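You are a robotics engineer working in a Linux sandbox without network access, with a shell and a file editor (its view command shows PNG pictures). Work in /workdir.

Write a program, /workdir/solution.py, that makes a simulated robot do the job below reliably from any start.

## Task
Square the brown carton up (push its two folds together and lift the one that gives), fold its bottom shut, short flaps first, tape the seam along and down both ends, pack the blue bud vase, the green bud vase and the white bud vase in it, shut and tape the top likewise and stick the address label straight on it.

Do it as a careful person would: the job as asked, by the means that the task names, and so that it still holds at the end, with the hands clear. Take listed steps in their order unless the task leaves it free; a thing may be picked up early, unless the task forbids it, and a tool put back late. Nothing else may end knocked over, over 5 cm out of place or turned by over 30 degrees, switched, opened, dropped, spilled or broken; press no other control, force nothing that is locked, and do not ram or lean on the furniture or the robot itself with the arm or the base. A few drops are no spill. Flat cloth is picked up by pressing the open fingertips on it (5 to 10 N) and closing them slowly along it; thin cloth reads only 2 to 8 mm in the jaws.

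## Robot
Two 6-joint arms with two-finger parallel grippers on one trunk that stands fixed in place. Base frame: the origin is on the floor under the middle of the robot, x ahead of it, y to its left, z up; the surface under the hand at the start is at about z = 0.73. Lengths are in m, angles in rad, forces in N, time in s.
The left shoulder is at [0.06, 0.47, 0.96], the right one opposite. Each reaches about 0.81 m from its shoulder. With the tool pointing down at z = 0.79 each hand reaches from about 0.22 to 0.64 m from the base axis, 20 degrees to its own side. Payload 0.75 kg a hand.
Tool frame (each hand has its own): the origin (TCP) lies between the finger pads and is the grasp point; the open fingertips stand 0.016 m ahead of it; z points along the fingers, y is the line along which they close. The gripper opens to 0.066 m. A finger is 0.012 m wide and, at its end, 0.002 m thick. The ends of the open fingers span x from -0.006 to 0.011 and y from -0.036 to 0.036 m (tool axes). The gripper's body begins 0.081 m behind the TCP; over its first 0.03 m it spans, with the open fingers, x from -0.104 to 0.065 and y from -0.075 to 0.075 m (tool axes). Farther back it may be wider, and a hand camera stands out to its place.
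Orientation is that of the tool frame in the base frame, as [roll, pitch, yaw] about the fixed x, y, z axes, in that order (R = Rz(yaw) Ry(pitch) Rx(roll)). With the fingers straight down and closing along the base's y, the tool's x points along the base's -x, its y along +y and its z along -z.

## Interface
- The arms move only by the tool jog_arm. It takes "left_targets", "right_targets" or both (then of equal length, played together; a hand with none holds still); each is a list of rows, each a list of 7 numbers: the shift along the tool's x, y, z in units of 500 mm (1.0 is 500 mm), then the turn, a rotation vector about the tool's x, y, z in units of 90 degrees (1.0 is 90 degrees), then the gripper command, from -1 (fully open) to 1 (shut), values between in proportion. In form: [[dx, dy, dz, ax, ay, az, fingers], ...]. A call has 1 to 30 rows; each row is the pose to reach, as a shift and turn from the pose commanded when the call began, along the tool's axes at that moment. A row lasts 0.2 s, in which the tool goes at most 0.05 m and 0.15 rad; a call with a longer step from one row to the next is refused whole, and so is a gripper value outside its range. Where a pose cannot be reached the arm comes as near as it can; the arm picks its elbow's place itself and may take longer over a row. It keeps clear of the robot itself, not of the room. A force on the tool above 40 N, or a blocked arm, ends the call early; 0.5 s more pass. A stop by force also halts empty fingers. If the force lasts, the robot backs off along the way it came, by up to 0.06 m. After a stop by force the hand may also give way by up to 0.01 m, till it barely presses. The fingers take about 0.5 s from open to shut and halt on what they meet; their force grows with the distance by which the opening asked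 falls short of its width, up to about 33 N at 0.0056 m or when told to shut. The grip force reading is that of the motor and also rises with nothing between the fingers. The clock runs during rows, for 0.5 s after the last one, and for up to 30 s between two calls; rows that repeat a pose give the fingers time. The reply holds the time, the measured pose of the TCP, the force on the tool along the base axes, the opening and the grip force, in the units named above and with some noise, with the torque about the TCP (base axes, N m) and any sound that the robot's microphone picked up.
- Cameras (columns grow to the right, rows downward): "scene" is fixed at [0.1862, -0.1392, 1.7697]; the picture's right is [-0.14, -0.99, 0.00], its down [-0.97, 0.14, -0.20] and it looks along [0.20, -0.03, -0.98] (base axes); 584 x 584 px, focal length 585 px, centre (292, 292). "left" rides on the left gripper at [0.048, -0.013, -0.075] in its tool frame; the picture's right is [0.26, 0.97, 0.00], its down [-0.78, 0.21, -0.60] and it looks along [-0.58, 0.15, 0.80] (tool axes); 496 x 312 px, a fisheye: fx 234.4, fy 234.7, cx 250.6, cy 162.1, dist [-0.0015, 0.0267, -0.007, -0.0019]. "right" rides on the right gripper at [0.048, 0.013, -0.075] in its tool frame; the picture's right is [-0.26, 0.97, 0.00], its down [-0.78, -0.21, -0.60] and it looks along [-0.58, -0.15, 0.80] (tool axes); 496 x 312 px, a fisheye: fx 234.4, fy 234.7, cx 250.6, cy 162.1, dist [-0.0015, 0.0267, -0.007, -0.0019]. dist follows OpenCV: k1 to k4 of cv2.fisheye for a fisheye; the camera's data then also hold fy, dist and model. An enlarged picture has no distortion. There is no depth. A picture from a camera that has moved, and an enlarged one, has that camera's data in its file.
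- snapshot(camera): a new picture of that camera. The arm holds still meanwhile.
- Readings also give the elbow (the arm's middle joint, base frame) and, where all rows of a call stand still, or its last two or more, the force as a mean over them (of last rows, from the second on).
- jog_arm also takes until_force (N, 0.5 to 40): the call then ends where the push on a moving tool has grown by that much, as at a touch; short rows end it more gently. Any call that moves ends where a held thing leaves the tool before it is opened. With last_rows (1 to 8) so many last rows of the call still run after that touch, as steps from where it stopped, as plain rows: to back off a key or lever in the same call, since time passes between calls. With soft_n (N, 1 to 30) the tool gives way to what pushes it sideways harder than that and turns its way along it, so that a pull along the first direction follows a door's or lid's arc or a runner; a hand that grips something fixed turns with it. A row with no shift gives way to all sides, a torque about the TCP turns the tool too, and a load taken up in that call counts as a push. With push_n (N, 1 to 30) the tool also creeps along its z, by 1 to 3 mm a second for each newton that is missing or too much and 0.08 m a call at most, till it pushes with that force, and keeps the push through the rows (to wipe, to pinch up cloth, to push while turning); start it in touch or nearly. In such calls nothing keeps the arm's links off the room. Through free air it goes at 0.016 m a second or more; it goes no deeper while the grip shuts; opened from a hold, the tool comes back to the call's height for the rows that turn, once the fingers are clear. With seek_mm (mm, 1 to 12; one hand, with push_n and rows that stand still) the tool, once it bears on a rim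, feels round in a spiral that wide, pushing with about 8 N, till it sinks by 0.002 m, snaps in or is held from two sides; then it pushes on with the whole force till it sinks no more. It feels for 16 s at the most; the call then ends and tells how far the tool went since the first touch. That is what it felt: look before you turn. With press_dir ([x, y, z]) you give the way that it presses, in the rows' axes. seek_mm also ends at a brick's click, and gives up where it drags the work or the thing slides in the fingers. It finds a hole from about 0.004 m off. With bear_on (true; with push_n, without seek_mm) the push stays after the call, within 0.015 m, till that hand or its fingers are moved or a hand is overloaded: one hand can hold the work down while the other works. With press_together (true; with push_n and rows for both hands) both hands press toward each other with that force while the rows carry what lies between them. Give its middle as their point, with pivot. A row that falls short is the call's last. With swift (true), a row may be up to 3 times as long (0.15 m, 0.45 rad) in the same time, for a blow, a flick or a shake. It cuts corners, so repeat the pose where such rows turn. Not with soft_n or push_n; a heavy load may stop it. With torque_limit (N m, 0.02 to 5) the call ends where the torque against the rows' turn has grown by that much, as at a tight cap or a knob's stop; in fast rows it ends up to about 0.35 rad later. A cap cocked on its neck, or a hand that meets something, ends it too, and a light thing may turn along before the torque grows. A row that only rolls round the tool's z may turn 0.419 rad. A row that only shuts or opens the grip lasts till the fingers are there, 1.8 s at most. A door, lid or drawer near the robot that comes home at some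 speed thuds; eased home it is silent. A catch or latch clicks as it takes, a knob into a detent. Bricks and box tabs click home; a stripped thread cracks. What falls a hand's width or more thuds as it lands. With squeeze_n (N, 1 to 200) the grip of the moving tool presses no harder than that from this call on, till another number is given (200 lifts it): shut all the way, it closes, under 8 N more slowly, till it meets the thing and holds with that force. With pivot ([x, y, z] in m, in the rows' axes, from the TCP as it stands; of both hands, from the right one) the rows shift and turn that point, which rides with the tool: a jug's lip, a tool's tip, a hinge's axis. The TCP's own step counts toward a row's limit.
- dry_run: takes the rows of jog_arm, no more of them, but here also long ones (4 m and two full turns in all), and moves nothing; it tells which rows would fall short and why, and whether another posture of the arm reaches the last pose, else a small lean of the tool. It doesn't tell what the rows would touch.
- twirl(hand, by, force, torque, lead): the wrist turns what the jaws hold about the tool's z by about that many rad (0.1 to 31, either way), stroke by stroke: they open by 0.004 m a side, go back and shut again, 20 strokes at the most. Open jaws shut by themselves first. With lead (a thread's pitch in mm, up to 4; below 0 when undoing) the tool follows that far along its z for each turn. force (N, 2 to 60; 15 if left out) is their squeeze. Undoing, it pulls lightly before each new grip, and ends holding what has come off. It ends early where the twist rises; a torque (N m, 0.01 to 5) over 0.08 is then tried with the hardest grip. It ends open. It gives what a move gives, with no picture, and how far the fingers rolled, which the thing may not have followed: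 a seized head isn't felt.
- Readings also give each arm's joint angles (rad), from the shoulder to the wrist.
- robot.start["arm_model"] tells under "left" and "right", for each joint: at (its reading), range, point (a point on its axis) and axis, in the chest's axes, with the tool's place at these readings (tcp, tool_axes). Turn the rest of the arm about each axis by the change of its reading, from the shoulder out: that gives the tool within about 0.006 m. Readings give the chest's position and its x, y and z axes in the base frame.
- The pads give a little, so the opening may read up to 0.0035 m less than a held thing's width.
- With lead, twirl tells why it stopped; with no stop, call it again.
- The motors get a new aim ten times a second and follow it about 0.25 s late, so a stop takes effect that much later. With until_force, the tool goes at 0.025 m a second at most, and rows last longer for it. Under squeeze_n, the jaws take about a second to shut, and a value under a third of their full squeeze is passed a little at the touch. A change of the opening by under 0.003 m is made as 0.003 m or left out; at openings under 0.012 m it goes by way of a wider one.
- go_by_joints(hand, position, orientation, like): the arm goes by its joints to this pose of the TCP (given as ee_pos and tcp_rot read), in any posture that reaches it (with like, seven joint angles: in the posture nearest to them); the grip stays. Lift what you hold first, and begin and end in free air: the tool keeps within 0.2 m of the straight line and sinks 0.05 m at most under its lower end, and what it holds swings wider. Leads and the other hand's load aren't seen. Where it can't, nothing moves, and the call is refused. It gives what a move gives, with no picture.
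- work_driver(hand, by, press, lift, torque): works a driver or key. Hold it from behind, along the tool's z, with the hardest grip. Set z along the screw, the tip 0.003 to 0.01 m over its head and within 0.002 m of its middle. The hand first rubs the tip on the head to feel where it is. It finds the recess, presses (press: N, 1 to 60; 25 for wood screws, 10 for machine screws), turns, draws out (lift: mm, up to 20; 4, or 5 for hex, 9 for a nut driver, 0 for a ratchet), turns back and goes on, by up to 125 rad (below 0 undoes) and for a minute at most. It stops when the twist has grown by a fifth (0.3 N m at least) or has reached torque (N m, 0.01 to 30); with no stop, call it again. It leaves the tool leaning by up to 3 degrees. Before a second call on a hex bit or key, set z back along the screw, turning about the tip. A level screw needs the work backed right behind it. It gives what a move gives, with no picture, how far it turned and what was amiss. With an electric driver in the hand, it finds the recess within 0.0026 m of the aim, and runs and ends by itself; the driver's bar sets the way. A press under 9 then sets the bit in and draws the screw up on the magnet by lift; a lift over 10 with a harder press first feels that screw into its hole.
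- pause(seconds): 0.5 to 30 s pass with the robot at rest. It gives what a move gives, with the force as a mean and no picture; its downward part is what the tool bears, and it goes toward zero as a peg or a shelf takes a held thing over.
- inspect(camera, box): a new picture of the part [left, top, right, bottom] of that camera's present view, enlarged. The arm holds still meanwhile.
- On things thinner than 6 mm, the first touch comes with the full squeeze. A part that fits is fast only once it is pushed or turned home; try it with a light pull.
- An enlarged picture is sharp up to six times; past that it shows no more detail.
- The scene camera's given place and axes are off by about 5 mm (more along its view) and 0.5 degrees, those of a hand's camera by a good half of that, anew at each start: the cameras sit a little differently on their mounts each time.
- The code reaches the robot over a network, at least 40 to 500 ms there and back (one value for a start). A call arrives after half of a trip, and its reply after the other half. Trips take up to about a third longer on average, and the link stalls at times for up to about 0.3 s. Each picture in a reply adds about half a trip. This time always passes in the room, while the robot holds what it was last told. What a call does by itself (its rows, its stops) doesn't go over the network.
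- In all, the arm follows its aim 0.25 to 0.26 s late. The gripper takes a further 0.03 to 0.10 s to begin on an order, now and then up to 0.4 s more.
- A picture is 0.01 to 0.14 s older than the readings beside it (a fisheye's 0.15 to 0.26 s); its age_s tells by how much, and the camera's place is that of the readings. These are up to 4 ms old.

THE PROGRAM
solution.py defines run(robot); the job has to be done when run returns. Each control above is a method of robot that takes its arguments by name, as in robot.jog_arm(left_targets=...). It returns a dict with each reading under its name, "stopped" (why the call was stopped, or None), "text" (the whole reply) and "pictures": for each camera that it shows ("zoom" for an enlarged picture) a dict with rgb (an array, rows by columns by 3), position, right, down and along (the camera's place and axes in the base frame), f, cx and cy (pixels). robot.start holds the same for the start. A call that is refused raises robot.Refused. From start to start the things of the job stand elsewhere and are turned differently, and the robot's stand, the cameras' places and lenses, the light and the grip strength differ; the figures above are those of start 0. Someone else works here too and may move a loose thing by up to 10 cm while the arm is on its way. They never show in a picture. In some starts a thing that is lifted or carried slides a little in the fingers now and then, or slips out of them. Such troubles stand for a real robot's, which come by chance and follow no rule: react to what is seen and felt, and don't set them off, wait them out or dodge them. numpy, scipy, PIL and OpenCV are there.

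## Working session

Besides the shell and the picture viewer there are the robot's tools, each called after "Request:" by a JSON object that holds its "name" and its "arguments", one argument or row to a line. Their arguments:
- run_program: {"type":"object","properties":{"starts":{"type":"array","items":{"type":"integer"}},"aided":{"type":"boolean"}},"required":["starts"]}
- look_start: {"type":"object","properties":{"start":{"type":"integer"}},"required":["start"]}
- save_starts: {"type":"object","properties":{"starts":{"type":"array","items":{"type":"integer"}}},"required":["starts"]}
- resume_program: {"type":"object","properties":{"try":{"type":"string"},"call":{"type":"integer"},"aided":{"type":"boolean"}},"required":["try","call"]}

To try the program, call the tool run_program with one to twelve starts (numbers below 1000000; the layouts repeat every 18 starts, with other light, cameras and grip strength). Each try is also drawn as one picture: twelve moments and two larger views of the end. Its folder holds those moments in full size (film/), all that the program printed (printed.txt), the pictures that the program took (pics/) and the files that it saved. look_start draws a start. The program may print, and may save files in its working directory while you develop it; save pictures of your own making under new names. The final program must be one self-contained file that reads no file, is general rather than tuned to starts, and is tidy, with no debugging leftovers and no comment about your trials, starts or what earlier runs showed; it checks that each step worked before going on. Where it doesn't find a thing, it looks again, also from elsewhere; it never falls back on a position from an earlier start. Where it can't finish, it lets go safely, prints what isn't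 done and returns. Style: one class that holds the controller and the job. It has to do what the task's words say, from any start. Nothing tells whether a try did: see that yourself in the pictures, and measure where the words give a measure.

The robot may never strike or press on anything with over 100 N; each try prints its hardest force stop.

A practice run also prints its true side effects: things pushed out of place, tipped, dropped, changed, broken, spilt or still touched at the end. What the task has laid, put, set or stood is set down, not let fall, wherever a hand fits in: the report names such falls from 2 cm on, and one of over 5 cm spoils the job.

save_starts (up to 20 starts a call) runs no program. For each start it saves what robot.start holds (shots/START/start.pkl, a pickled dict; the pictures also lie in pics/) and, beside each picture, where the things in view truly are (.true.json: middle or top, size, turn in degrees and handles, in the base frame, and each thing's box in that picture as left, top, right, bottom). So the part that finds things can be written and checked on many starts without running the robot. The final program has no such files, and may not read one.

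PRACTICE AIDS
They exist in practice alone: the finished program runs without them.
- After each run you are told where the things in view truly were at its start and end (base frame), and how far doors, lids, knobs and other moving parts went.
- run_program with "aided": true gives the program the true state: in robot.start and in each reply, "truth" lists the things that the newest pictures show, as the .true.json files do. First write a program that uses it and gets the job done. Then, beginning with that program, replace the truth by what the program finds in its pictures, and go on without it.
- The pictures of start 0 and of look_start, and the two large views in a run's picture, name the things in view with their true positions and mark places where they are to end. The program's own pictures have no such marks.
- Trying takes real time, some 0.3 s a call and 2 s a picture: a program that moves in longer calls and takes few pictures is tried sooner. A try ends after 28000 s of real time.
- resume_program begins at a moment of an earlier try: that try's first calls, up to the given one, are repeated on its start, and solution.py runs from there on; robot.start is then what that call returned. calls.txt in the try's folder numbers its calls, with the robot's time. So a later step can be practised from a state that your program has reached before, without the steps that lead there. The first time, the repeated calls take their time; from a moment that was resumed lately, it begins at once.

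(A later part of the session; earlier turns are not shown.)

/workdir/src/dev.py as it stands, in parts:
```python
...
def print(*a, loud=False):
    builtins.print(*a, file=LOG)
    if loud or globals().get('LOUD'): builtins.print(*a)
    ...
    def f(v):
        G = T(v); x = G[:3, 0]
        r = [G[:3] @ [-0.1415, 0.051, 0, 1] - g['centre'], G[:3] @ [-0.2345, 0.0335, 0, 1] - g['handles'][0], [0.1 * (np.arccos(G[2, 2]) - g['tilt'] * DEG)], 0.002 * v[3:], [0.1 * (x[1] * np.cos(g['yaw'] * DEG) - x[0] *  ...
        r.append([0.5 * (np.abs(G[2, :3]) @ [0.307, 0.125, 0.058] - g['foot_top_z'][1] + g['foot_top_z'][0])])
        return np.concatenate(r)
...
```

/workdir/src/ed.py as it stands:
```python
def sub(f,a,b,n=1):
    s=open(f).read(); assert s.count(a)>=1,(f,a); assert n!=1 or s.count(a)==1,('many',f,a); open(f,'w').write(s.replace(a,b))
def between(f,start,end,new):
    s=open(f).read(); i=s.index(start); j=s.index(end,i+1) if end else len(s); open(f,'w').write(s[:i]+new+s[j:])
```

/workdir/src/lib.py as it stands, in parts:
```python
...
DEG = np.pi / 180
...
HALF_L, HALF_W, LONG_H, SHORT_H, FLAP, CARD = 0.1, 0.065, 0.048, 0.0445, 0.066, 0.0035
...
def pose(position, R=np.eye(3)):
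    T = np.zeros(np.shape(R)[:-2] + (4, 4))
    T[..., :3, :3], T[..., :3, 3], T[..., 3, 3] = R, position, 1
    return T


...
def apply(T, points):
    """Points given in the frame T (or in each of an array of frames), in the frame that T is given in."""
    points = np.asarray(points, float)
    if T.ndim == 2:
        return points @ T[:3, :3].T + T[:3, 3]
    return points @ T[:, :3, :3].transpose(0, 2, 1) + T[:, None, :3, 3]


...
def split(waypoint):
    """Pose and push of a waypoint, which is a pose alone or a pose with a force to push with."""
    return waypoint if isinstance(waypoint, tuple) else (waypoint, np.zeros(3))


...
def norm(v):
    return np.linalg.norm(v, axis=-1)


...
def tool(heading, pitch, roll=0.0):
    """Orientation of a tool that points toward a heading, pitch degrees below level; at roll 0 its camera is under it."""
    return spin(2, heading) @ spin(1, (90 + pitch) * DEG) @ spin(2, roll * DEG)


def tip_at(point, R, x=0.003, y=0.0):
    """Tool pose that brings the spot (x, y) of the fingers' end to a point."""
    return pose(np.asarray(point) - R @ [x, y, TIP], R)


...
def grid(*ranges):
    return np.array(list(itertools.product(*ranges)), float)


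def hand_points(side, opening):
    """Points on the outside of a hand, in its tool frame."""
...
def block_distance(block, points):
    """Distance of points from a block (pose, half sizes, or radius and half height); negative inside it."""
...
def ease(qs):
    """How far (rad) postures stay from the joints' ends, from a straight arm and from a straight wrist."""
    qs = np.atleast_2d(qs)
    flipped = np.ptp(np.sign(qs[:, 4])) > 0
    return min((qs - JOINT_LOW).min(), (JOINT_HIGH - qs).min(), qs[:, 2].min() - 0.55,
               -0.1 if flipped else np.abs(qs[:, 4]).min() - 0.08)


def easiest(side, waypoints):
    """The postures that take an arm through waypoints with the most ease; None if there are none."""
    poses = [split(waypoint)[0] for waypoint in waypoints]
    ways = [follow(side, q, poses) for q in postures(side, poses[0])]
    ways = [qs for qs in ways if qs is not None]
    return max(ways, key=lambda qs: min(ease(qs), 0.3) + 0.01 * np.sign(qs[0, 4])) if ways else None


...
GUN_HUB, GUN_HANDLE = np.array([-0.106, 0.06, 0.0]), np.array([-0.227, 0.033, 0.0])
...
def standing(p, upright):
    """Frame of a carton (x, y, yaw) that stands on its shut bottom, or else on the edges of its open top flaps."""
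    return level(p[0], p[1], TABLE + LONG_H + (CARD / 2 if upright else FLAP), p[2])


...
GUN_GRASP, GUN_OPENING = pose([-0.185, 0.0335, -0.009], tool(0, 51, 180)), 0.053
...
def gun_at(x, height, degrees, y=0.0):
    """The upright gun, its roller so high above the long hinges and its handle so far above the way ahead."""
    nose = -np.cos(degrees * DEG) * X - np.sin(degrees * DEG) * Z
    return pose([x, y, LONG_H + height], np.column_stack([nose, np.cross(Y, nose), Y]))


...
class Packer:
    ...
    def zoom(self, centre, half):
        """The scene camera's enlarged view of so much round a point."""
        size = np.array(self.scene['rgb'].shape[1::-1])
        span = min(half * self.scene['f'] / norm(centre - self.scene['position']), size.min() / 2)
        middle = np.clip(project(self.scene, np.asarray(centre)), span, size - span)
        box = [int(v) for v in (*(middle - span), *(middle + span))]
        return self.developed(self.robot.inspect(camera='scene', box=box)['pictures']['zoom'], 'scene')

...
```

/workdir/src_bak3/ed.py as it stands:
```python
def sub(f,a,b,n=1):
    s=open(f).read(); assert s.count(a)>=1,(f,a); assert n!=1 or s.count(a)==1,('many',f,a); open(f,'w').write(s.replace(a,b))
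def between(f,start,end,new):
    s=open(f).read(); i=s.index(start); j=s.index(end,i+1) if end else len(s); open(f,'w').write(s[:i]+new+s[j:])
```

```bash
cd /workdir/src && cat 3_vision.py 4_calibration.py; ls ../runs | tail -20
```

```text
# ---------------------------------------------------------------- pictures

def project(view, points):
    d = points - view['position']
    x, y, z = d @ view['right'], d @ view['down'], d @ view['along']
    if view.get('model') == 'fisheye':
        r = np.hypot(x, y) + 1e-12
        angle = np.arctan2(r, z)
        scale = angle * np.polyval([*view['dist'][::-1], 1], np.minimum(angle, 1.3) ** 2) / r
    else:
        scale = 1 / np.maximum(z, 1e-3)
    return np.stack([view['cx'] + view['f'] * x * scale, view['cy'] + view.get('fy', view['f']) * y * scale], axis=-1)


def moved(view, T):
    """The view with its camera carried along by the motion T."""
    axes = {name: T[:3, :3] @ view[name] for name in ('right', 'down', 'along')}
    return dict(view, position=apply(T, view['position']), **axes)


def sample(image, pixels):
    """Values of a one-channel image at these pixels; NaN outside it."""
    flat = np.asarray(pixels, np.float32).reshape(-1, 2) - 0.5
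    padded = np.resize(flat, (len(flat) // 1000 + 1, 1000, 2))
    values = cv2.remap(image, padded, None, cv2.INTER_LINEAR, borderMode=cv2.BORDER_CONSTANT, borderValue=np.nan)
    return values.ravel()[:len(flat)].reshape(np.shape(pixels)[:-1])


def colours_at(view, points):
    pixels = project(view, points)
    return np.stack([sample(view['rgb'][..., k].astype(np.float32), pixels) for k in range(3)], axis=1) + 4


def table_colour(view):
    """The colour that the bare table has in a camera, scaled to a mean of one; None where it shows too little of it."""
    colours = colours_at(view, grid(np.linspace(0.3, 0.6, 30), np.linspace(-0.7, 0.15, 70), [TABLE]))
    colours = colours[np.isfinite(colours[:, 0]) & (colours.max(axis=1) < 255) & (colours.min(axis=1) > 60)]
    if len(colours) < 100:
        return None
    colours = colours[colours[:, 2] > 0.85 * np.percentile(colours[:, 2], 95)]
    return np.median(colours / colours.mean(axis=1, keepdims=True), axis=0)


def tint_maps(rgb, white):
    """For each colour of the job, how much of it each pixel has, from 0 to 1; NaN on the dark grey robot."""
    image = (cv2.GaussianBlur(rgb.astype(np.float32), (0, 0), 0.7) + 4) / white.astype(np.float32)
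    r, g, b = np.log(image).transpose(2, 0, 1)
    light = image.mean(axis=2) / np.percentile(image.mean(axis=2), 92)
    grey = (light < 0.45) & (r - b < 0.13) & (np.abs(g - r) < 0.25) & (b - g < 0.35)
    robot = cv2.dilate(cv2.morphologyEx(grey.astype(np.uint8), cv2.MORPH_OPEN, np.ones((3, 3))), np.ones((5, 5))) > 0
    maps = {'brown': (r - b) / 0.34, 'wood': (r - b) / 0.17, 'red': (r - g - 0.45) / 0.45, 'tape': (r - b - 0.5) / 0.35,
            'blue': (b - r - 0.15) / 0.5, 'green': (g - r - 0.08) / 0.25}
    maps = {name: np.where(robot & (name in ('brown', 'wood')), np.nan, np.clip(value, 0, 1)).astype(np.float32)
            for name, value in maps.items()}
    maps['wood'] -= np.clip((r - b - 0.24) / 0.08, 0, 1)
    plain = np.clip(1 - (np.abs(r - b + 0.1) - 0.12) / 0.22, 0, 1) * np.clip((0.25 - g + r) / 0.15, 0, 1)
    maps['white'] = (plain * np.clip((light - 0.25) / 0.2, 0, 1)).astype(np.float32)
    maps['navy'] = (np.clip((b - r - 0.1) / 0.12, 0, 1) * np.clip((0.6 - light) / 0.2, 0, 1)).astype(np.float32)
    maps['paper'] = (plain * np.clip((light - 0.15) / 0.7, 0, 1)).astype(np.float32)
    return maps


def rim(view, solid):
    """Indices of a convex solid's corners along its outline in a view."""
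    rays = solid - view['position']
    axis = unit(rays.mean(axis=0))
    across = unit(np.cross(axis, view['down']))
    plane = rays @ np.array([across, np.cross(axis, across)]).T / np.maximum(rays @ axis, 1e-3)[:, None]
    return cv2.convexHull((1000 * plane).astype(np.float32), returnPoints=False).ravel()


def outline(view, solids, spacing):
    """Spots on the joint outline of solids: weights on their corners, pixels and outward normals."""
    corners, first = np.vstack(solids), 0
    cover = np.zeros((2 * view['rgb'].shape[0], 2 * view['rgb'].shape[1]), np.uint8)
    weights, pixels, normals = [], [], []
    for solid in solids:
        ring = rim(view, solid) + first
        ends, first = np.roll(ring, -1), first + len(solid)
        lengths = norm(corners[ends] - corners[ring])
        counts = np.ceil(lengths / spacing).astype(int)
        edge = np.repeat(np.arange(len(ring)), counts)
        part = np.concatenate([(np.arange(n) + 0.5) / n for n in counts])
        spots = np.zeros((len(edge), len(corners)))
        spots[np.arange(len(edge)), ring[edge]], spots[np.arange(len(edge)), ends[edge]] = 1 - part, part
        at = project(view, spots @ corners)
        tangent = unit(project(view, spots @ corners + 0.01 * (corners[ends] - corners[ring])[edge]) - at)
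        normal = tangent[:, ::-1] * [1, -1]
        normal *= np.sign(np.sum((at - at.mean(axis=0)) * normal))
        hull = cv2.convexHull(np.clip(2 * np.vstack([at, project(view, corners[ring])]), -4e3, 4e3).astype(np.int32))
        cv2.fillConvexPoly(cover, hull, 1)
        long = lengths[edge] > min(0.005, lengths.max() / 2)
        weights, pixels, normals = weights + [spots[long]], pixels + [at[long]], normals + [normal[long]]
    weights, pixels, normals = np.vstack(weights), np.vstack(pixels), np.vstack(normals)
    cover = cover.astype(np.float32)
    bare = (sample(cover, 2 * (pixels + 1.5 * normals)) < 0.5) & (sample(cover, 2 * (pixels + 4 * normals)) < 0.5)
    return weights[bare], pixels[bare], normals[bare]


def find_edges(view, tint, solids, reach, spacing=0.008):
    """Where the tint really ends, within reach (m) of each outline spot; also the share of spots in view that found it."""
    weights, pixels, normals = outline(view, solids, spacing)
    span = np.clip(reach * view['f'] / norm(np.vstack(solids).mean(axis=0) - view['position']), 2, 40)
    steps = np.arange(-span, span + 0.1, 0.25)
    line = pixels[:, None] + steps[None, :, None] * normals[:, None]
    image, side = view['maps'][tint], 1.5 * normals[:, None]
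    drop = sample(image, line - side) - sample(image, line + side)
    seen = np.isfinite(drop[:, len(steps) // 2])
    drop = np.nan_to_num(drop)
    best = (drop * (1 - 0.4 * np.abs(steps) / span)).argmax(axis=1)
    near = drop * (np.abs(steps - steps[best][:, None]) <= 2)
    peak = np.maximum(near - 0.6 * near.max(axis=1, keepdims=True), 0) + 1e-9
    found = pixels + (peak @ steps / peak.sum(axis=1))[:, None] * normals
    good = seen & (near.max(axis=1) > 0.3)
    return {'weights': weights[good], 'pixels': found[good], 'normals': normals[good], 'seen': int(seen.sum())}


def edge_errors(view, corners, edges):
    """How far (mm) the outline lies from the edges found."""
    points = edges['weights'] @ corners
    pixels = np.sum((project(view, points) - edges['pixels']) * edges['normals'], axis=1)
    return pixels * norm(points - view['position']) * 1000 / view['f']


def softened(errors):
    """Errors, given in units of a tolerance, so that those far beyond it count for little in a fit."""
    return np.sign(errors) * np.sqrt(np.log1p(errors ** 2))


def refine(views, tint, shape, guess, spread, reaches=(0.012, 0.006, 0.003)):
    """Fits a shape's numbers to its outline in the views. Gives them, the share of the outline that fits and its spots."""
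    guess, spread = np.asarray(guess, float), np.asarray(spread, float)
    p = guess
    for reach in reaches:
        edges = [find_edges(view, tint, shape(p), reach) for view in views]

        def errors(numbers):
            corners = np.vstack(shape(numbers))
            return np.concatenate([edge_errors(view, corners, found) for view, found in zip(views, edges)])

        def misfit(numbers):
            return np.concatenate([250 * reach * softened(errors(numbers) / (250 * reach)), 3 * (numbers - guess) / spread])

        p = least_squares(misfit, p, x_scale=spread, max_nfev=12).x
    hits = int(np.sum(np.abs(errors(p)) < 2))
    return p, hits / max(1, sum(found['seen'] for found in edges)), hits


def seek(views, tint, shape, guess, reach, turns, cell=0.004):
    """Tries a shape at every place within reach of a guess (x, y, yaw, ...) and every turn; gives the best and its score."""
    guess = np.asarray(guess, float)
    corners = np.vstack(shape(guess))
    height, band = corners[:, 2].mean(), max(3, round(0.02 / cell)) | 1
    half = int((1.5 * norm(corners[:, :2] - guess[:2]).max() + 0.03) / cell)
    slack = int(reach / cell)
    axis = np.arange(-half - slack, half + slack + 1) * cell
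    plane = np.stack(np.broadcast_arrays(guess[0] + axis, guess[1] + axis[:, None], height), axis=-1)
    images = [np.nan_to_num(2 * sample(view['maps'][tint], project(view, plane)) - 1) for view in views]
    best = (-np.inf, guess)
    for turn in turns:
        p = guess + turn * (np.arange(len(guess)) == 2)
        score, solids = 0, shape(p)
        for view, image in zip(views, images):
            inside = np.zeros((2 * half + 1, 2 * half + 1), np.uint8)
            for solid in solids:
                rays = solid - view['position']
                hit = view['position'] + rays * ((height - view['position'][2]) / np.minimum(rays[:, 2:], -0.02))
                cv2.fillConvexPoly(inside, cv2.convexHull(np.round((hit[:, :2] - guess[:2]) / cell + half).astype(np.int32)), 1)
            kernel = np.ones((band, band))
            core, around = inside.astype(np.float32), (cv2.dilate(inside, kernel) - inside).astype(np.float32)
            core -= 0.7 * cv2.erode(inside, kernel)
            score = score + cv2.matchTemplate(image, core / core.sum() - around / max(around.sum(), 1), cv2.TM_CCORR) / 2
        _, top, _, spot = cv2.minMaxLoc(score / len(views))
        if top > best[0]:
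            p[:2] += (np.array(spot) - slack) * cell
            best = (top, p)
    return best[1], best[0]


def seen_mean(values):
    """Each row's mean over the values that were in view; NaN where under a third were."""
    seen = np.isfinite(values).sum(axis=1)
    return np.where(3 * seen >= values.shape[1], np.nansum(values, axis=1) / np.maximum(seen, 1), np.nan)


def seek_vase(views, colour, centre, reach, height, cell=0.003):
    """Tries a vase at every place within reach: glaze must show above and the brown sleeve round it. Gives its foot or None."""
    axis = np.arange(-reach, reach + cell / 2, cell)
    feet = grid(centre[0] + axis, centre[1] + axis, [0])
    feet[:, 2] = height(feet)
    glaze = np.vstack([RING[::4] * 0.017 + 0.036 * Z, RING[2::4] * 0.01 + 0.044 * Z])
    scores = []
    for view in views:
        facing = RING[RING @ unit((view['position'] - centre) * [1, 1, 0]) > -0.2]
        sleeve = np.vstack([facing * 0.026 + 0.022 * Z, facing[::2] * 0.0265 + 0.012 * Z])
        inner, outer, brown = (seen_mean(sample(view['maps'][tint], project(view, feet[:, None] + spots)))
                               for tint, spots in ((colour, glaze), (colour, sleeve), ('brown', sleeve)))
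        scores.append((inner - outer) * (0.3 + 0.7 * brown))
    scores = np.nansum(scores, axis=0) / np.maximum(np.isfinite(scores).sum(axis=0), min(2, len(views)))
    x, y, z = feet[scores.argmax()]
    spot, share, _ = refine(views, colour, lambda p: vase_shape([*p, z], colour), [x, y], [0.01, 0.01], (0.005, 0.003))
    return np.array([*spot, z]) if scores.max() > 0.35 and share > 0.2 else None


# ---------------------------------------------------------------- calibration

# What may be off: the scene camera's pose; for each arm its six joint readings and its camera's mount.
ERRORS = {'scene': slice(0, 6), 'left': slice(6, 18), 'right': slice(18, 30)}
ARM_SPREAD = [*np.array([1.6, 0.8, 0.8, 4, 2, 2.5]) * DEG] + [0.002] * 3 + [0.25 * DEG] * 3
ERROR_SPREAD = np.array([0.004, 0.004, 0.01] + [0.4 * DEG] * 3 + 2 * ARM_SPREAD)
MOUNT = {side: np.array([0.048, 0.013 * SIGN[side], -0.075]) for side in SIDES}
# With the tool pointing down, the joints' errors may lean a hand, but they shift its fingertips by millimetres only.
DOWNWARD = {side: postures(side, pose([0.38, -0.22 * SIGN[side], 0.85], tool(0, 90)))[0] for side in SIDES}


def corrected(view, errors):
    """A view as it was given, with its camera put where it really was."""
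    camera, own = view['camera'], errors[ERRORS[view['camera']]]
    if camera == 'scene':
        at = pose(view['position'])
        return moved(view, at @ twist(own) @ inverse(at))
    true, read = (forward(camera, q) @ pose(MOUNT[camera]) for q in (view['q'] + own[:6], view['q']))
    return moved(view, true @ twist(own[6:]) @ inverse(read))


def trace_flat(view, place):
    """The outline of the flat carton in a view whose camera may be several degrees off; None if it doesn't fit."""
    spot, _ = seek([view], 'brown', flat_shape, place, 0.09, np.arange(-12, 13, 3) * DEG, 0.005)
    frame = lying(*spot, FLAT_SKEW)

    def shape(p):
        return placed(frame @ twist(p), FLAT_CARTON)

    p, share, hits = refine([view], 'brown', shape, np.zeros(6), [0.03] * 3 + [0.1] * 3, (0.016, 0.01, 0.005, 0.003))
    return find_edges(view, 'brown', shape(p), 0.003) if share > 0.5 and hits > 25 else None


def calibrate(sightings, places, errors):
    """Fits the errors and the flat carton's places to sightings (view, number of the place, edges)."""
    def misfit(numbers, tolerance):
        corners = [np.vstack(flat_shape(place)) for place in numbers[30:].reshape(-1, 3)]
        outlines = [edge_errors(corrected(view, numbers), corners[k], edges) / tolerance for view, k, edges in sightings]
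        damped = [softened(e) * np.sqrt(80 / max(len(e), 25)) for e in outlines]
        shifts = [(forward(side, q + numbers[ERRORS[side]][:6]) - forward(side, q))[:3, 3] / 0.004 for side, q in DOWNWARD.items()]
        return np.concatenate(damped + shifts + [numbers[:30] / ERROR_SPREAD])

    scale = np.concatenate([ERROR_SPREAD, np.tile([0.01, 0.01, 0.03], len(places))])
    numbers = np.concatenate([errors, np.ravel(places)])
    for tolerance in (10, 3, 1):
        numbers = least_squares(misfit, numbers, x_scale=scale, max_nfev=20, args=(tolerance,)).x
    return numbers[:30], list(numbers[30:].reshape(-1, 3))


089_start1999
090_start1999
091_start1999
092_start1999
093_start3006
093_start3007
093_start3008
093_start3009
093_start3010
093_start3011
094_start3009
095_start3009
096_start3012
096_start3013
096_start3014
096_start3015
096_start3016
096_start3017
097_start3013
098_start3013
```

```bash
cd /workdir && cat runs/098_start3013/log.txt | cut -c1-230 | tail -75; ls runs/098_start3013 runs/098_start3013/pics | head -80
```

```text
   box [ 0.393 -0.19 ] [117.793  88.408  88.232 -12.204  86.734  -7.808] 0.8464566929133859
   still [-0.285  1.198] [-0.037  0.218  0.093  0.     0.    -0.037] 0.6666666666666666
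   box [ 0.389 -0.218] [145.745  87.364  88.151 -11.945  87.045  -9.542] 0.8438133874239351
   still [0.998 1.158] [ 0.397  0.257  0.    -0.891  0.     1.798] 0.8627450980392157
  long l [ 0.379 -0.191  0.897] e[-4  0  1] F[ 1  0 12] r [ 0.365 -0.218  0.901] e[1 1 4] F[ 2  1 16]
     BOX long [ 3. -6. -0.] [ 0.1 -0.1 -1.6] L [ 23. -14.  53.] 
  two l [ 0.354 -0.196  0.897] e[-4  2  0] F[ 12 -19   7] r [ 0.364 -0.218  0.9  ] e[0 2 3] F[-2  2 16]
     BOX two [ 3. -6. -0.] [ 0.1 -0.1 -1.6] L [41.  3. 53.] 
  held l [ 0.352 -0.194  0.897] e[-6  4  0] F[  8 -14  14] r [ 0.337 -0.261  0.967] e[1 0 0] F[10  6 -1]
     BOX held [ 3. -6. -0.] [ 0.1 -0.1 -1.6] L [44.  2. 53.] 
   gun q [-0.803  0.126  2.292  1.124  0.617  1.247] [-0.803  0.523  2.3    1.744  0.558  0.512] 0.4690443919964274
   gun near [0.694 1.    0.402] 1.0 58
   handle 0.0219
   slip [ 2.081 -1.515 -0.849] [-0.067 -3.194 -0.085] 0.9302325581395349
MARK gun call 339 t 533.3
   slip [-0.159 -0.09   2.119] [-0.066  1.603  0.134] 0.9285714285714286
   gun [ -0.13  -0.03 108.  ] [-0.128 -0.005 -0.026] []
   gun [ -0.116  -0.029 108.      6.      3.   ] [-0.115 -0.001 -0.03 ] ['heard: rip']
   gun [ -0.116  -0.008 108.      6.      3.   ] [-0.114 -0.002 -0.01 ] ['heard: rip']
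   gun [ -0.124  -0.008 108.   ] [-0.122  0.001 -0.009] []
   gun [-0.09   0.017 85.   ] [-0.092 -0.003  0.019] []
   slip [ 0.316  0.195 -0.148] [ 0.023 -0.046 -0.148] 0.9523809523809523
   gun [-0.09   0.013 85.     0.     6.   ] [-0.088 -0.003  0.014] ['heard: rip']
   gun [-0.09   0.014 85.     2.     3.   ] [-0.084 -0.001  0.014] []
   gun [-0.05   0.014 85.     0.     6.   ] [-0.049  0.001  0.014] ['heard: rip']
   gun [-0.05   0.014 85.     2.     3.   ] [-0.046 -0.     0.014] []
   gun [-0.01   0.014 85.     0.     6.   ] [-0.008  0.001  0.013] ['heard: rip']
     BOX gun [ 3. -7. -0.] [ 0.1 -0.1 -1.4] L [45.  2. 53.] 
   gun [-0.01   0.014 85.     2.     3.   ] [-0.005 -0.     0.014] []
     BOX gun [ 3. -7. -0.] [ 0.1 -0.1 -1.4] L [45.  2. 53.] 
   slip [-0.528 -0.65  -0.56 ] [-0.077  0.161  0.013] 0.9285714285714286
     BOX left [ 3. -7. -0.] [ 0.1 -0.1 -1.4] L [39.  3. 74.] 
     BOX left [ 3. -7. -0.] [ 0.1  0.  -1.5] L [ 20. -49.  74.] 
     BOX left [ 2. -7. -0.] [ 0.1  0.  -1.4] L [ 20. -51.  51.] 
  aside l [ 0.402 -0.163  0.895] e[0 1 2] F[ 3 -6 19] r [ 0.42  -0.212  1.083] e[-4  3  0] F[ 7  2 -2]
     BOX aside [ 2. -7. -0.] [ 0.1  0.  -1.4] L [ 20. -51.  51.] 
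   gun [ 0.022  0.014 82.     0.     6.   ] [ 0.023 -0.     0.014] ['heard: rip']
   gun [ 0.022  0.015 82.     2.     3.   ] [0.025 0.001 0.014] []
   gun [ 0.054  0.015 70.     0.     6.   ] [0.054 0.002 0.015] ['heard: rip']
   gun [ 0.054  0.015 70.     2.     3.   ] [0.056 0.002 0.014] []
   gun [ 0.083  0.015 59.     0.     6.   ] [ 0.082 -0.001  0.015] ['heard: rip']
     BOX gun [ 3. -8. -0.] [ 0.1  0.  -1.6] L [ 20. -51.  51.] 
   gun [ 0.083  0.015 59.     2.     3.   ] [ 0.082 -0.001  0.015] []
     BOX gun [ 3. -8. -0.] [ 0.1  0.  -1.6] L [ 20. -52.  51.] 
   slip [0.175 0.148 0.655] [ 0.    -0.628 -0.031] 0.9534883720930233
   gun [ 0.123  0.017 40.   ] [0.122 0.    0.019] []
     BOX gun [ 3. -8. -0.] [ 0.1  0.  -1.6] L [ 20. -52.  51.] 
     BOX left [ 2. 20. -0.] [ 0.1  0.  -1.4] L [ 21. -23.  51.] 
     BOX left [ 3. 18. -0.] [ 0.1  0.  -1.6] L [ 21. -25.  52.] 
  in l [ 0.387 -0.184  0.896] e[0 2 2] F[ 13 -15  22] r [ 0.203 -0.068  1.046] e[-1  0  1] F[ 2 -7 -4]
     BOX in [ 3. 18. -0.] [ 0.1  0.  -1.7] L [ 21. -25.  52.] 
   gun [ 0.116 -0.011 32.    -7.     3.   ] [ 0.111  0.001 -0.01 ] []
     BOX gun [ 3. 18. -0.] [ 0.1  0.  -1.6] L [ 21. -26.  52.] 
   gun [  0.116  -0.011  32.    -10.      3.   ] [ 0.108  0.003 -0.011] []
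     BOX gun [ 3. 17. -0.] [ 0.1  0.  -1.5] L [ 21. -26.  52.] 
   gun [  0.116  -0.011  32.    -13.      3.   ] [ 0.103  0.007 -0.011] ['heard: rip']
     BOX gun [ 3. 17. -0.] [ 0.1  0.1 -1.4] L [ 21. -27.  52.] 
   gun [ 0.123 -0.023 30.   ] [ 0.121  0.003 -0.021] []
     BOX gun [ 3. 17. -0.] [ 0.1  0.1 -1.4] L [ 21. -27.  52.] 
   gun [  0.116  -0.023  30.    -14.      3.   ] [ 0.102  0.007 -0.025] []
     BOX gun [ 3. 17. -0.] [ 0.1  0.  -1.5] L [ 21. -27.  52.] 
   gun [ 0.123 -0.032 30.   ] [ 0.122  0.001 -0.029] ['heard: rip']
     BOX gun [ 4. 17. -0.] [ 0.1  0.  -1.4] L [ 21. -27.  52.] 
   gun [  0.116  -0.032  30.    -14.      3.   ] [ 0.102  0.006 -0.032] []
     BOX gun [ 4. 17. -0.] [ 0.1  0.1 -1.4] L [ 22. -27.  52.] 
   >> 399 ['heard: snap']
   gun [ 0.19   0.036 45.   ] [0.189 0.    0.037] ['heard: snap']
     BOX gun [ 4. 17. -0.] [ 0.1  0.  -1.4] L [ 22. -27.  52.] 
  ended l [ 0.387 -0.182  0.896] e[0 3 2] F[ 6 -5 23] r [ 0.159 -0.039  1.074] e[0 0 0] F[  1   0 -12]
     BOX ended [ 4. 17. -0.] [ 0.1  0.  -1.4] L [ 22. -27.  52.] 
     BOX left [ 34. -85.   9.] [-6.1 -0.  -2.9] L [  18. -149.  131.] 
   slip [ 1.81  -0.676 -0.677] [-0.168 -4.606  0.308] 0.825
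end 618.1 calls 406 real 116 step 5
runs/098_start3013:
calls.txt
film
film.png
gun.pkl
log.txt
pics
printed.txt
shots.pkl
solution.py

runs/098_start3013/pics:
311_zoom.json
311_zoom.png
314_left.json
314_left.png
318_right.json
318_right.png
326_zoom.json
326_zoom.png
335_zoom.json
335_zoom.png
339_left.json
339_left.png
344_right.json
344_right.png
352_zoom.json
352_zoom.png
355_zoom.json
355_zoom.png
360_zoom.json
360_zoom.png
363_zoom.json
363_zoom.png
364_zoom.json
364_zoom.png
369_right.json
369_right.png
375_right.json
375_right.png
380_right.json
380_right.png
386_right.json
386_right.png
393_right.json
393_right.png
399_zoom.json
399_zoom.png
401_zoom.json
401_zoom.png
403_right.json
403_right.png
405_zoom.json
405_zoom.png
407_zoom.json
407_zoom.png
410_zoom.json
410_zoom.png
411_zoom.json
411_zoom.png
417_zoom.json
417_zoom.png
419_zoom.json
419_zoom.png
421_right.json
421_right.png
423_zoom.json
423_zoom.png
425_zoom.json
425_zoom.png
427_zoom.json
427_zoom.png
428_zoom.json
428_zoom.png
430_zoom.json
430_zoom.png
432_zoom.json
432_zoom.png
434_zoom.json
434_zoom.png
```

```bash
cd /workdir/src && cat t31.py; ls ../runs/098_start3013/pics | grep png | tail -32 | tr '\n' ' '; python3 - <<'E'
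import cv2,glob,numpy as np
fs=sorted(glob.glob('/workdir/runs/098_start3013/pics/*zoom.png'))
sel=[f for f in fs if int(f.split('/')[-1][:3]) in (407,410,423,425,427)]+fs[-1:]
ims=[cv2.resize(cv2.imread(f),(520,520)) for f in sel]
cv2.imwrite('/workdir/view/a.png',np.vstack([np.hstack(ims[:3]),np.hstack(ims[3:6])])); print(sel)
E
```

```text
from t_util import *
import sys
V,D=shots(sys.argv[1]); a,b=int(sys.argv[2]),int(sys.argv[3])
W=[v for v in V if a<=v['call']<=b]; print([(v['call'],v['camera'][0]) for v in W])
tile([draw(v,[]) for v in W],int(sys.argv[4]) if len(sys.argv)>4 else 4,int(sys.argv[5]) if len(sys.argv)>5 else 400)
363_zoom.png 364_zoom.png 369_right.png 375_right.png 380_right.png 386_right.png 393_right.png 399_zoom.png 401_zoom.png 403_right.png 405_zoom.png 407_zoom.png 410_zoom.png 411_zoom.png 417_zoom.png 419_zoom.png 421_right.png 423_zoom.png 425_zoom.png 427_zoom.png 428_zoom.png 430_zoom.png 432_zoom.png 434_zoom.png 436_zoom.png 439_zoom.png 441_zoom.png 443_zoom.png 445_zoom.png 446_zoom.png 448_zoom.png 451_right.png ['/workdir/runs/098_start3013/pics/407_zoom.png', '/workdir/runs/098_start3013/pics/410_zoom.png', '/workdir/runs/098_start3013/pics/423_zoom.png', '/workdir/runs/098_start3013/pics/425_zoom.png', '/workdir/runs/098_start3013/pics/427_zoom.png', '/workdir/runs/098_start3013/pics/448_zoom.png']
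```

View /workdir/view/a.png

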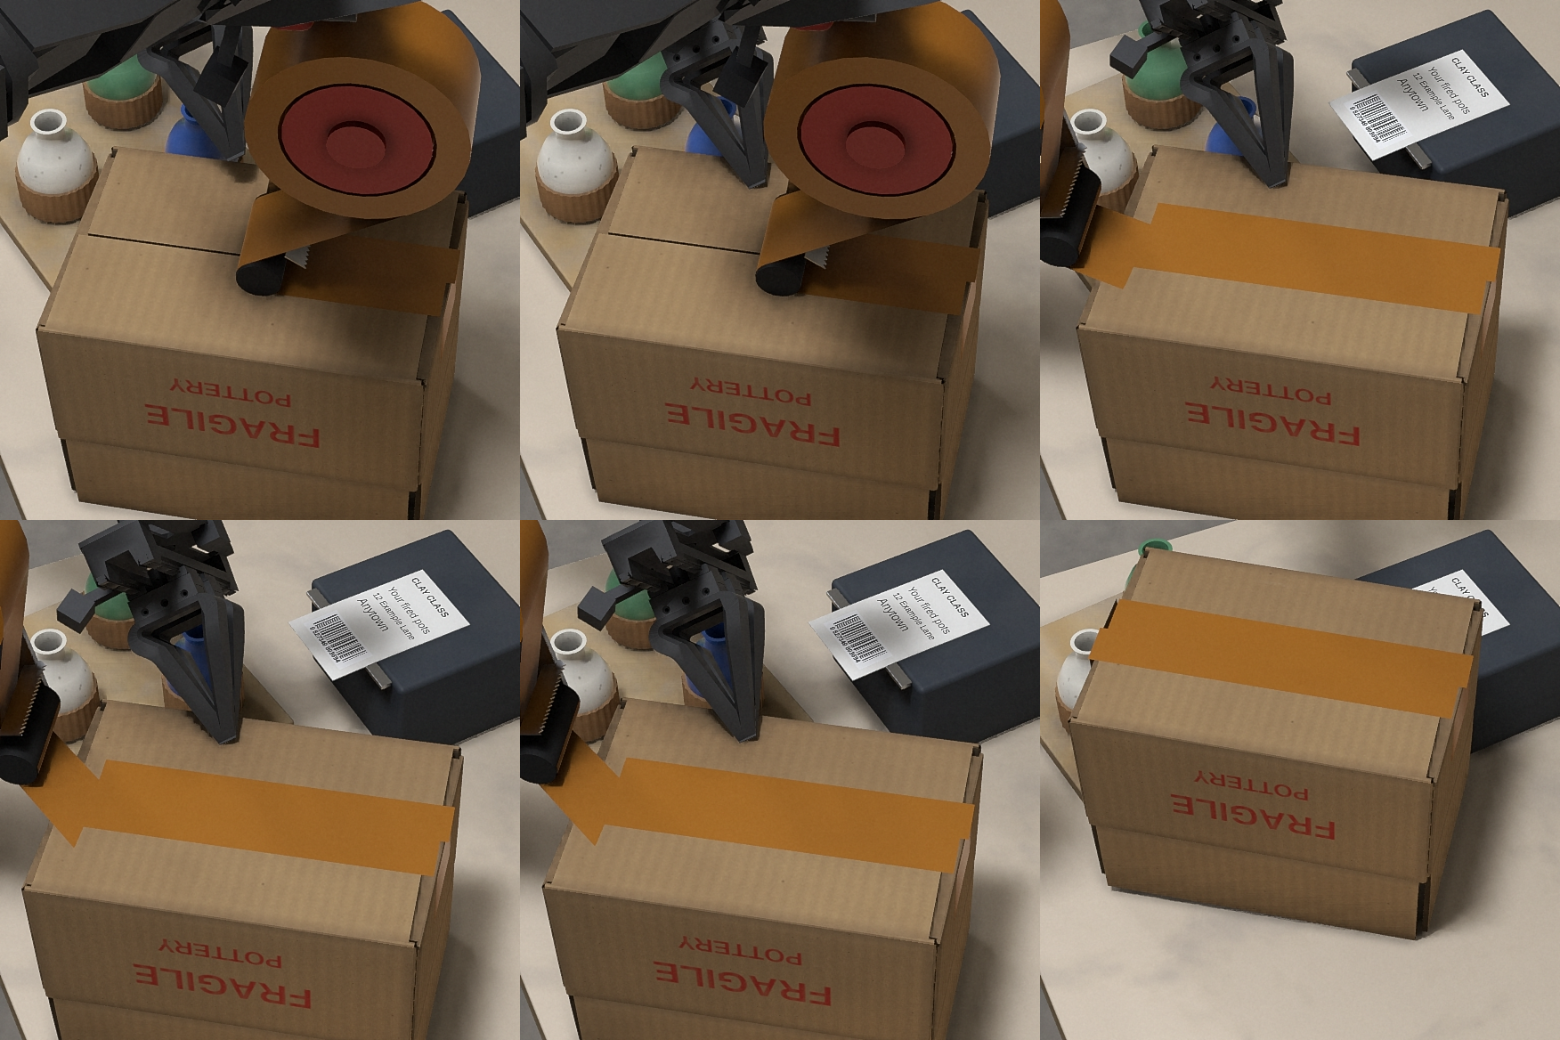

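```bash
cd /workdir/src && cat t_util.py && grep -h "   site" ../runs/09[36]_*/log.txt | cut -c1-60 && cat > t32.py <<'E'
from lib import *
np.set_printoptions(precision=3,suppress=True,linewidth=200)
GB=[(pose(GUN_HUB),(0.056,0.03)),(pose([-0.22,0.03,0]),(0.075,0.018,0.03)),(pose([-0.03,0.01,0]),(0.045,0.028,0.03))]
def dense(side,op):
    P=hand_points(side,op)
    rail=grid((-20,0,20),np.linspace(-76,76,12),(-70,-84,-98))/1000
    return np.vstack([P,rail])
top=[gun_at(x,0.014,d) for x,d in ((-0.01,85),(0.022,82),(0.04,76),(0.054,70),(0.07,64),(0.083,59),(0.1,50),(0.123,40))]
wall=[gun_at(0.123,0.016,40),gun_at(0.112,-0.011,32),gun_at(0.11,-0.034,30),gun_at(0.19,0.0365,45)]
def clear(T,op,guns):
    P=apply(T,dense('left',op)); c=[]
    for G in guns:
        R=apply(G@GUN_GRASP,dense('right',0.022))
        c.append(min(min(block_distance((G@b[0],b[1]),P).min() for b in GB), norm(P[:,None]-R[None]).min()-0.01))
    return min(c)
sites=[np.array([x,y,a*DEG]) for x,y,a in ((0.39,-0.218,146),(0.4,-0.19,147),(0.42,-0.23,140),(0.385,-0.23,152),(0.41,-0.21,150))]
box=(pose([0,0,0]),np.array([0.1035,0.0685,0.05]))
for name,guns,y in (('top',top,-0.052),('wall',wall,-0.012)):
  print(name)
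  for x in (0.02,0,-0.015):
    for h in (135,125,115):
      for p in (40,32,25):
        for roll in (0,180):
          T=tip_at([x,y,LONG_H+CARD/2],tool(h*DEG,p,roll),0.007 if roll==0 else -0.001,0.008*(1 if roll==0 else -1))
          e=[]
          for s in sites:
            for up in (False,True):
              qs=easiest('left',[standing(s,up)@T]); e.append(-1 if qs is None else ease(qs))
          P=apply(T,dense('left',0.016)); P=P[dense('left',0.016)[:,2]<-0.03]
          if min(e)>-0.5: print(x,h,p,roll,'gun %.0f'%(1000*clear(T,0.016,guns)),'box %.0f'%(1000*block_distance(box,P).min()),'low %.0f'%(1000*(P[:,2].min()-LONG_H)),np.round(e,2))
E
python3 t32.py
```

```text
import sys,pickle,time,glob,json
sys.path.insert(0,'/workdir/dev')
from lay import things
sys.path.insert(0,'/workdir/src')
from lib import *
np.set_printoptions(precision=3,suppress=True,linewidth=200)
def prep(p,white=None):
    p=dict(p); 
    for k in('position','right','down','along'): p[k]=np.array(p[k])
    p['maps']=tint_maps(p['rgb'],table_colour(p) if white is None else white); return p
def draw(view,solids_list,crop=None):
    im=np.ascontiguousarray(view['rgb'][:,:,::-1])
    for solids in solids_list:
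        for u in outline(view,solids,0.008)[1]: cv2.circle(im,(int(u[0]),int(u[1])),1,(255,0,255),-1)
    return im
def tile(ims,cols,w,out='/workdir/view/a.png'):
    ims=[cv2.resize(i,(w,int(w*i.shape[0]/i.shape[1])),interpolation=cv2.INTER_AREA) for i in ims]; rows=[]
    for k in range(0,len(ims),cols):
        r=ims[k:k+cols]; h=max(i.shape[0] for i in r); row=np.zeros((h,w*cols,3),np.uint8)
        for j,i in enumerate(r): row[:i.shape[0],j*w:(j+1)*w]=i
        rows.append(row)
    cv2.imwrite(out,np.vstack(rows))
STARTS=list(range(18))+list(range(1001,1021))
def shots(run):
    D=pickle.load(open(f'/workdir/runs/{run}/shots.pkl','rb')); out=[]
    for v in D['shots']:
        v=dict(v); v['maps']=tint_maps(v['rgb'],v['white']); v['raw']=v; out.append(corrected(v,D['errors']))
    return out,D
def state(path): return pickle.load(open(f'/workdir/runs/{path}.pkl','rb'))
def obst(d,without=()): return [b for n,bs in d['blocks'].items() if n not in without for b in bs]
   site [ 0.38  -0.22   2.513] [0.029 0.016 0.014 0.028 0.01
   site [ 0.39  -0.18   2.513] [0.029 0.051 0.075 0.043 0.04
   site [ 0.41  -0.185  2.478] [0.029 0.026 0.047 0.038 0.03
   site [ 0.385 -0.215  2.513] [0.029 0.019 0.02  0.03  0.02
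   site [ 0.39  -0.18   2.513] [0.029 0.037 0.075 0.043 0.04
   site [ 0.4   -0.17   2.478] [0.029 0.062 0.029 0.04  0.05
   site [ 0.395 -0.21   2.513] [0.029 0.092 0.016 0.03  0.02
   site [ 0.4   -0.17   2.478] [0.029 0.044 0.068 0.04  0.05
   site [ 0.4   -0.17   2.478] [0.029 0.049 0.035 0.04  0.05
   site [ 0.4   -0.17   2.478] [0.029 0.071 0.068 0.04  0.05
   site [ 0.39  -0.21   2.513] [0.029 0.062 0.01  0.031 0.02
top
0.02 135 32 0 gun 4 box 17 low -3 [0.33 0.26 0.31 0.27 0.09 0.07 0.22 0.14 0.29 0.22]
0.02 135 32 180 gun 6 box 12 low -34 [0.32 0.26 0.31 0.27 0.14 0.08 0.2  0.13 0.27 0.21]
0.02 135 25 0 gun 7 box 9 low -15 [0.28 0.26 0.3  0.32 0.2  0.09 0.13 0.15 0.23 0.24]
0.02 135 25 180 gun 7 box 3 low -52 [0.28 0.26 0.3  0.32 0.21 0.09 0.13 0.16 0.23 0.25]
0.02 125 25 0 gun 9 box 15 low -15 [ 0.32  0.21  0.39  0.27 -0.03 -0.05  0.34  0.23  0.34  0.22]
0.02 125 25 180 gun 9 box 15 low -52 [ 0.32  0.2   0.39  0.27  0.01 -0.04  0.34  0.23  0.34  0.22]
0 135 25 0 gun 7 box 9 low -15 [ 0.31  0.19  0.31  0.26 -0.02 -0.04  0.16  0.15  0.25  0.2 ]
0 135 25 180 gun 7 box 3 low -52 [ 0.3   0.19  0.31  0.26  0.03 -0.04  0.15  0.15  0.25  0.2 ]
wall
0.02 135 32 0 gun -21 box 7 low -3 [ 0.29  0.19  0.29  0.23 -0.1  -0.04  0.27  0.16  0.29  0.19]
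0.02 135 32 180 gun -19 box 12 low -34 [ 0.3   0.2   0.28  0.22 -0.02  0.    0.25  0.14  0.28  0.2 ]
0.02 135 25 0 gun -22 box 4 low -15 [0.23 0.2  0.23 0.25 0.14 0.03 0.1  0.07 0.18 0.17]
0.02 135 25 180 gun -23 box 3 low -52 [0.23 0.2  0.24 0.26 0.15 0.04 0.09 0.08 0.17 0.17]
```

```bash
cd /workdir/runs && for r in 093_start3006 093_start3007 093_start3009 093_start3010; do echo $r; grep -A7 -E "gun \[ ?0.083.* 2\. +3" $r/log.txt | grep -v "0.083" | cut -c1-120; grep "   tape" $r/log.txt; done
```

```text
093_start3006
   slip [-0.793 -0.197 -0.406] [-0.025 -0.427  0.04 ] 0.9361702127659575
   gun [ 0.123 -0.011 32.   ] [ 0.122  0.    -0.008] []
   gun [ 0.116 -0.011 32.    -8.     3.   ] [ 0.112  0.003 -0.014] ['heard: rip']
   gun [  0.116  -0.034  30.    -10.      4.   ] [ 0.108  0.008 -0.038] []
   >> 344 ['heard: snap']
   gun [ 0.19   0.036 45.   ] [ 0.188 -0.001  0.041] ['heard: snap']
   slip [ 1.272 -0.    -0.238] [-0.08  -2.187  0.173] 0.851063829787234
--
   slip [-0.091 -0.326 -0.187] [ 0.002 -0.197 -0.04 ] 0.9787234042553191
   gun [ 0.123 -0.011 32.   ] [ 0.121  0.    -0.009] ['heard: rip']
   gun [ 0.116 -0.011 32.    -8.     3.   ] [ 0.111  0.004 -0.013] ['heard: rip']
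   gun [  0.116  -0.034  30.    -10.      4.   ] [ 0.106  0.009 -0.039] ['heard: rip, snap, rip']
   >> 710 ['heard: snap']
   gun [ 0.19   0.036 45.   ] [ 0.19  -0.006  0.041] ['heard: snap']
   slip [ 1.546 -0.378 -0.23 ] [-0.139 -3.41   0.312] 0.8666666666666667
   tape [np.True_, True, True]
   tape [np.True_, True, True]
093_start3007
   slip [ 0.067 -0.273 -0.053] [-0.013 -0.405 -0.078] 0.9534883720930233
   gun [ 0.123 -0.011 32.   ] [ 0.12   0.004 -0.01 ] ['heard: rip']
   gun [ 0.116 -0.011 32.    -8.     3.   ] [ 0.111  0.006 -0.016] ['heard: rip']
   gun [  0.116  -0.034  30.    -10.      4.   ] [ 0.106  0.012 -0.04 ] []
   >> 394 ['heard: snap']
   gun [ 0.19   0.036 45.   ] [ 0.187 -0.     0.037] ['heard: snap']
   slip [ 2.343 -0.428  0.8  ] [-0.271 -4.713  0.519] 0.7906976744186046
--
   slip [ 0.799 -0.107 -0.233] [ 0.017 -0.305 -0.081] 0.972972972972973
   gun [ 0.123 -0.011 32.   ] [ 0.121  0.002 -0.01 ] ['heard: rip']
   gun [ 0.116 -0.011 32.    -8.     3.   ] [ 0.108  0.006 -0.012] ['heard: rip']
   gun [  0.116  -0.034  30.    -10.      4.   ] [ 0.106  0.011 -0.041] ['heard: rip, snap, rip']
   >> 796 ['heard: snap']
   gun [ 0.19   0.036 45.   ] [0.188 0.001 0.037] ['heard: snap']
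   slip [ 3.052 -0.594  1.477] [-0.282 -4.267  0.469] 0.7804878048780488
   tape [np.True_, True, True]
   tape [np.True_, True, True]
093_start3009
   slip [-0.378  0.187 -0.245] [ 0.046 -0.759 -0.055] 0.975609756097561
   gun [ 0.123 -0.011 32.   ] [ 0.122  0.    -0.008] []
   gun [ 0.116 -0.011 32.    -8.     3.   ] [ 0.105  0.005 -0.012] ['heard: rip']
   gun [  0.116  -0.034  30.    -10.      4.   ] [ 0.103  0.012 -0.039] []
   >> 489 ['heard: snap']
   gun [ 0.19   0.036 45.   ] [0.186 0.    0.038] ['heard: snap']
   slip [ 4.963 -0.232  2.377] [-0.211 -5.26   0.369] 0.6923076923076923
--
   slip [ 0.21  -0.218  0.002] [ 0.075 -0.369 -0.155] 1.0
   gun [ 0.123 -0.011 32.   ] [ 0.121  0.    -0.007] []
   gun [ 0.116 -0.011 32.    -8.     3.   ] [ 0.106  0.002 -0.01 ] []
   gun [  0.116  -0.011  32.    -11.      3.   ] [ 0.101  0.004 -0.009] ['heard: rip']
   gun [  0.116  -0.034  30.    -13.      4.   ] [ 0.097  0.011 -0.034] []
   >> 671 ['heard: snap']
   gun [ 0.19   0.036 45.   ] [0.19  0.001 0.037] ['heard: snap']
   tape [np.True_, False, True]
   tape [np.True_, False, True]
093_start3010
   slip [ 0.128 -0.35  -0.037] [-0.027 -0.236 -0.001] 0.9772727272727273
   gun [ 0.123 -0.011 32.   ] [ 0.121 -0.    -0.008] []
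   gun [ 0.116 -0.011 32.    -8.     3.   ] [ 0.109  0.002 -0.012] ['heard: rip']
   gun [  0.116  -0.034  30.    -10.      4.   ] [ 0.105  0.008 -0.038] []
   >> 353 ['heard: snap']
   gun [ 0.19   0.036 45.   ] [0.186 0.001 0.038] ['heard: snap']
   slip [1.572 0.092 0.588] [-0.243 -3.877  0.492] 0.8409090909090909
--
   slip [ 0.251  0.071 -0.607] [ 0.123 -0.376 -0.171] 1.0
   gun [ 0.123 -0.011 32.   ] [ 0.121  0.    -0.008] []
   gun [ 0.116 -0.011 32.    -8.     3.   ] [ 0.11   0.002 -0.011] ['heard: rip']
   gun [  0.116  -0.034  30.    -10.      4.   ] [ 0.106  0.009 -0.037] ['heard: rip, snap, rip']
   >> 721 ['heard: snap']
   gun [ 0.19   0.036 45.   ] [ 0.187 -0.     0.038] ['heard: snap']
   slip [2.701 0.032 2.817] [-0.29  -3.543  0.558] 0.8
   tape [np.True_, True, True]
   tape [np.True_, True, True]
```

```bash
cd /workdir/src && python3 - <<'E'
from ed import *
sub('t32.py',"((0.39,-0.218,146),(0.4,-0.19,147),(0.42,-0.23,140),(0.385,-0.23,152),(0.41,-0.21,150))","((0.38,-0.22,144),(0.41,-0.185,142),(0.395,-0.21,144),(0.4,-0.22,140))")
sub('t32.py',"for x in (0.02,0,-0.015):","for x in (0.035,0.02,0.005):")
sub('t32.py',"for h in (135,125,115):","for h in (125,115,105):")
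sub('t32.py',"for p in (40,32,25):","for p in (36,30,24):")
sub('t32.py',"for roll in (0,180):","for roll in (0,):")
sub('t32.py',"-0.012))","-0.02))")
sub('t32.py',"if min(e)>-0.5","if min(e[:6])>-0.5")
E
python3 t32.py
```

```text
top
0.035 125 36 0 gun 8 box 25 low 4 [0.35 0.25 0.37 0.27 0.35 0.25 0.21 0.15]
0.035 125 30 0 gun 8 box 21 low -6 [0.37 0.26 0.38 0.27 0.37 0.26 0.27 0.17]
0.035 125 24 0 gun 9 box 18 low -17 [0.37 0.25 0.38 0.26 0.37 0.25 0.28 0.16]
0.035 115 36 0 gun 10 box 31 low 4 [ 0.25  0.17  0.27  0.18  0.23  0.16 -1.   -0.06]
0.035 115 30 0 gun 11 box 29 low -6 [0.28 0.18 0.28 0.18 0.27 0.17 0.05 0.03]
0.035 115 24 0 gun 11 box 27 low -17 [0.28 0.17 0.28 0.17 0.28 0.16 0.15 0.03]
0.035 105 30 0 gun 13 box 39 low -6 [ 0.05  0.03  0.02  0.02  0.01  0.01 -1.   -1.  ]
0.035 105 24 0 gun 14 box 38 low -17 [ 0.14  0.03  0.1   0.01  0.11  0.01 -1.   -1.  ]
0.02 125 36 0 gun 8 box 24 low 4 [0.28 0.19 0.31 0.21 0.28 0.19 0.   0.06]
0.02 125 30 0 gun 8 box 18 low -6 [0.31 0.2  0.32 0.22 0.31 0.2  0.17 0.09]
0.02 125 24 0 gun 9 box 14 low -17 [0.32 0.2  0.33 0.21 0.31 0.19 0.21 0.09]
0.02 115 36 0 gun 10 box 31 low 4 [ 0.06  0.08  0.08  0.09  0.03  0.07 -1.   -1.  ]
0.02 115 30 0 gun 11 box 29 low -6 [ 0.2   0.1   0.2   0.1   0.18  0.09 -1.   -1.  ]
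0.02 115 24 0 gun 11 box 27 low -17 [ 0.22  0.1   0.21  0.1   0.2   0.09 -0.11 -0.12]
0.005 125 36 0 gun 8 box 24 low 4 [ 0.13  0.11  0.18  0.14  0.12  0.11 -1.   -1.  ]
0.005 125 30 0 gun 8 box 18 low -6 [ 0.24  0.14  0.25  0.15  0.23  0.13 -0.07 -0.03]
0.005 125 24 0 gun 9 box 14 low -17 [0.26 0.14 0.26 0.15 0.25 0.13 0.09 0.  ]
0.005 115 30 0 gun 11 box 29 low -6 [-0.02  0.   -0.02  0.   -0.05 -0.02 -1.   -1.  ]
0.005 115 24 0 gun 11 box 27 low -17 [ 0.12  0.02  0.1   0.01  0.09  0.   -1.   -1.  ]
wall
0.035 125 36 0 gun -14 box 22 low 4 [0.3  0.2  0.34 0.24 0.3  0.21 0.12 0.11]
0.035 125 30 0 gun -8 box 15 low -6 [0.33 0.22 0.36 0.25 0.33 0.22 0.23 0.13]
0.035 125 24 0 gun -3 box 7 low -17 [0.33 0.21 0.36 0.24 0.33 0.21 0.25 0.13]
0.035 115 36 0 gun 3 box 22 low 4 [ 0.12  0.11  0.2   0.14  0.12  0.11 -1.   -1.  ]
0.035 115 30 0 gun 7 box 15 low -6 [ 0.23  0.13  0.26  0.15  0.23  0.13 -0.07 -0.03]
0.035 115 24 0 gun 7 box 8 low -17 [ 0.24  0.13  0.26  0.14  0.24  0.12  0.07 -0.01]
0.035 105 24 0 gun 10 box 9 low -17 [ 0.02 -0.03  0.04 -0.02 -0.01 -0.05 -1.   -1.  ]
0.02 125 36 0 gun -5 box 17 low 4 [ 0.17  0.13  0.26  0.18  0.17  0.13 -1.   -0.08]
0.02 125 30 0 gun -8 box 13 low -6 [0.26 0.16 0.29 0.19 0.26 0.16 0.07 0.04]
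0.02 125 24 0 gun -3 box 7 low -17 [0.27 0.16 0.3  0.18 0.27 0.16 0.17 0.06]
0.02 115 30 0 gun 10 box 15 low -6 [ 0.07  0.04  0.13  0.07  0.06  0.04 -1.   -1.  ]
0.02 115 24 0 gun 13 box 7 low -17 [ 0.17  0.05  0.18  0.07  0.16  0.05 -1.   -1.  ]
0.005 125 36 0 gun 2 box 17 low 4 [-0.05  0.02  0.08  0.09 -0.05  0.02 -1.   -1.  ]
0.005 125 30 0 gun -0 box 13 low -6 [ 0.15  0.08  0.22  0.12  0.15  0.08 -1.   -1.  ]
0.005 125 24 0 gun 3 box 7 low -17 [ 0.21  0.09  0.23  0.12  0.2   0.09 -0.02 -0.05]
0.005 115 24 0 gun 17 box 7 low -17 [-0.03 -0.06  0.02 -0.03 -0.05 -0.07 -1.   -1.  ]
```

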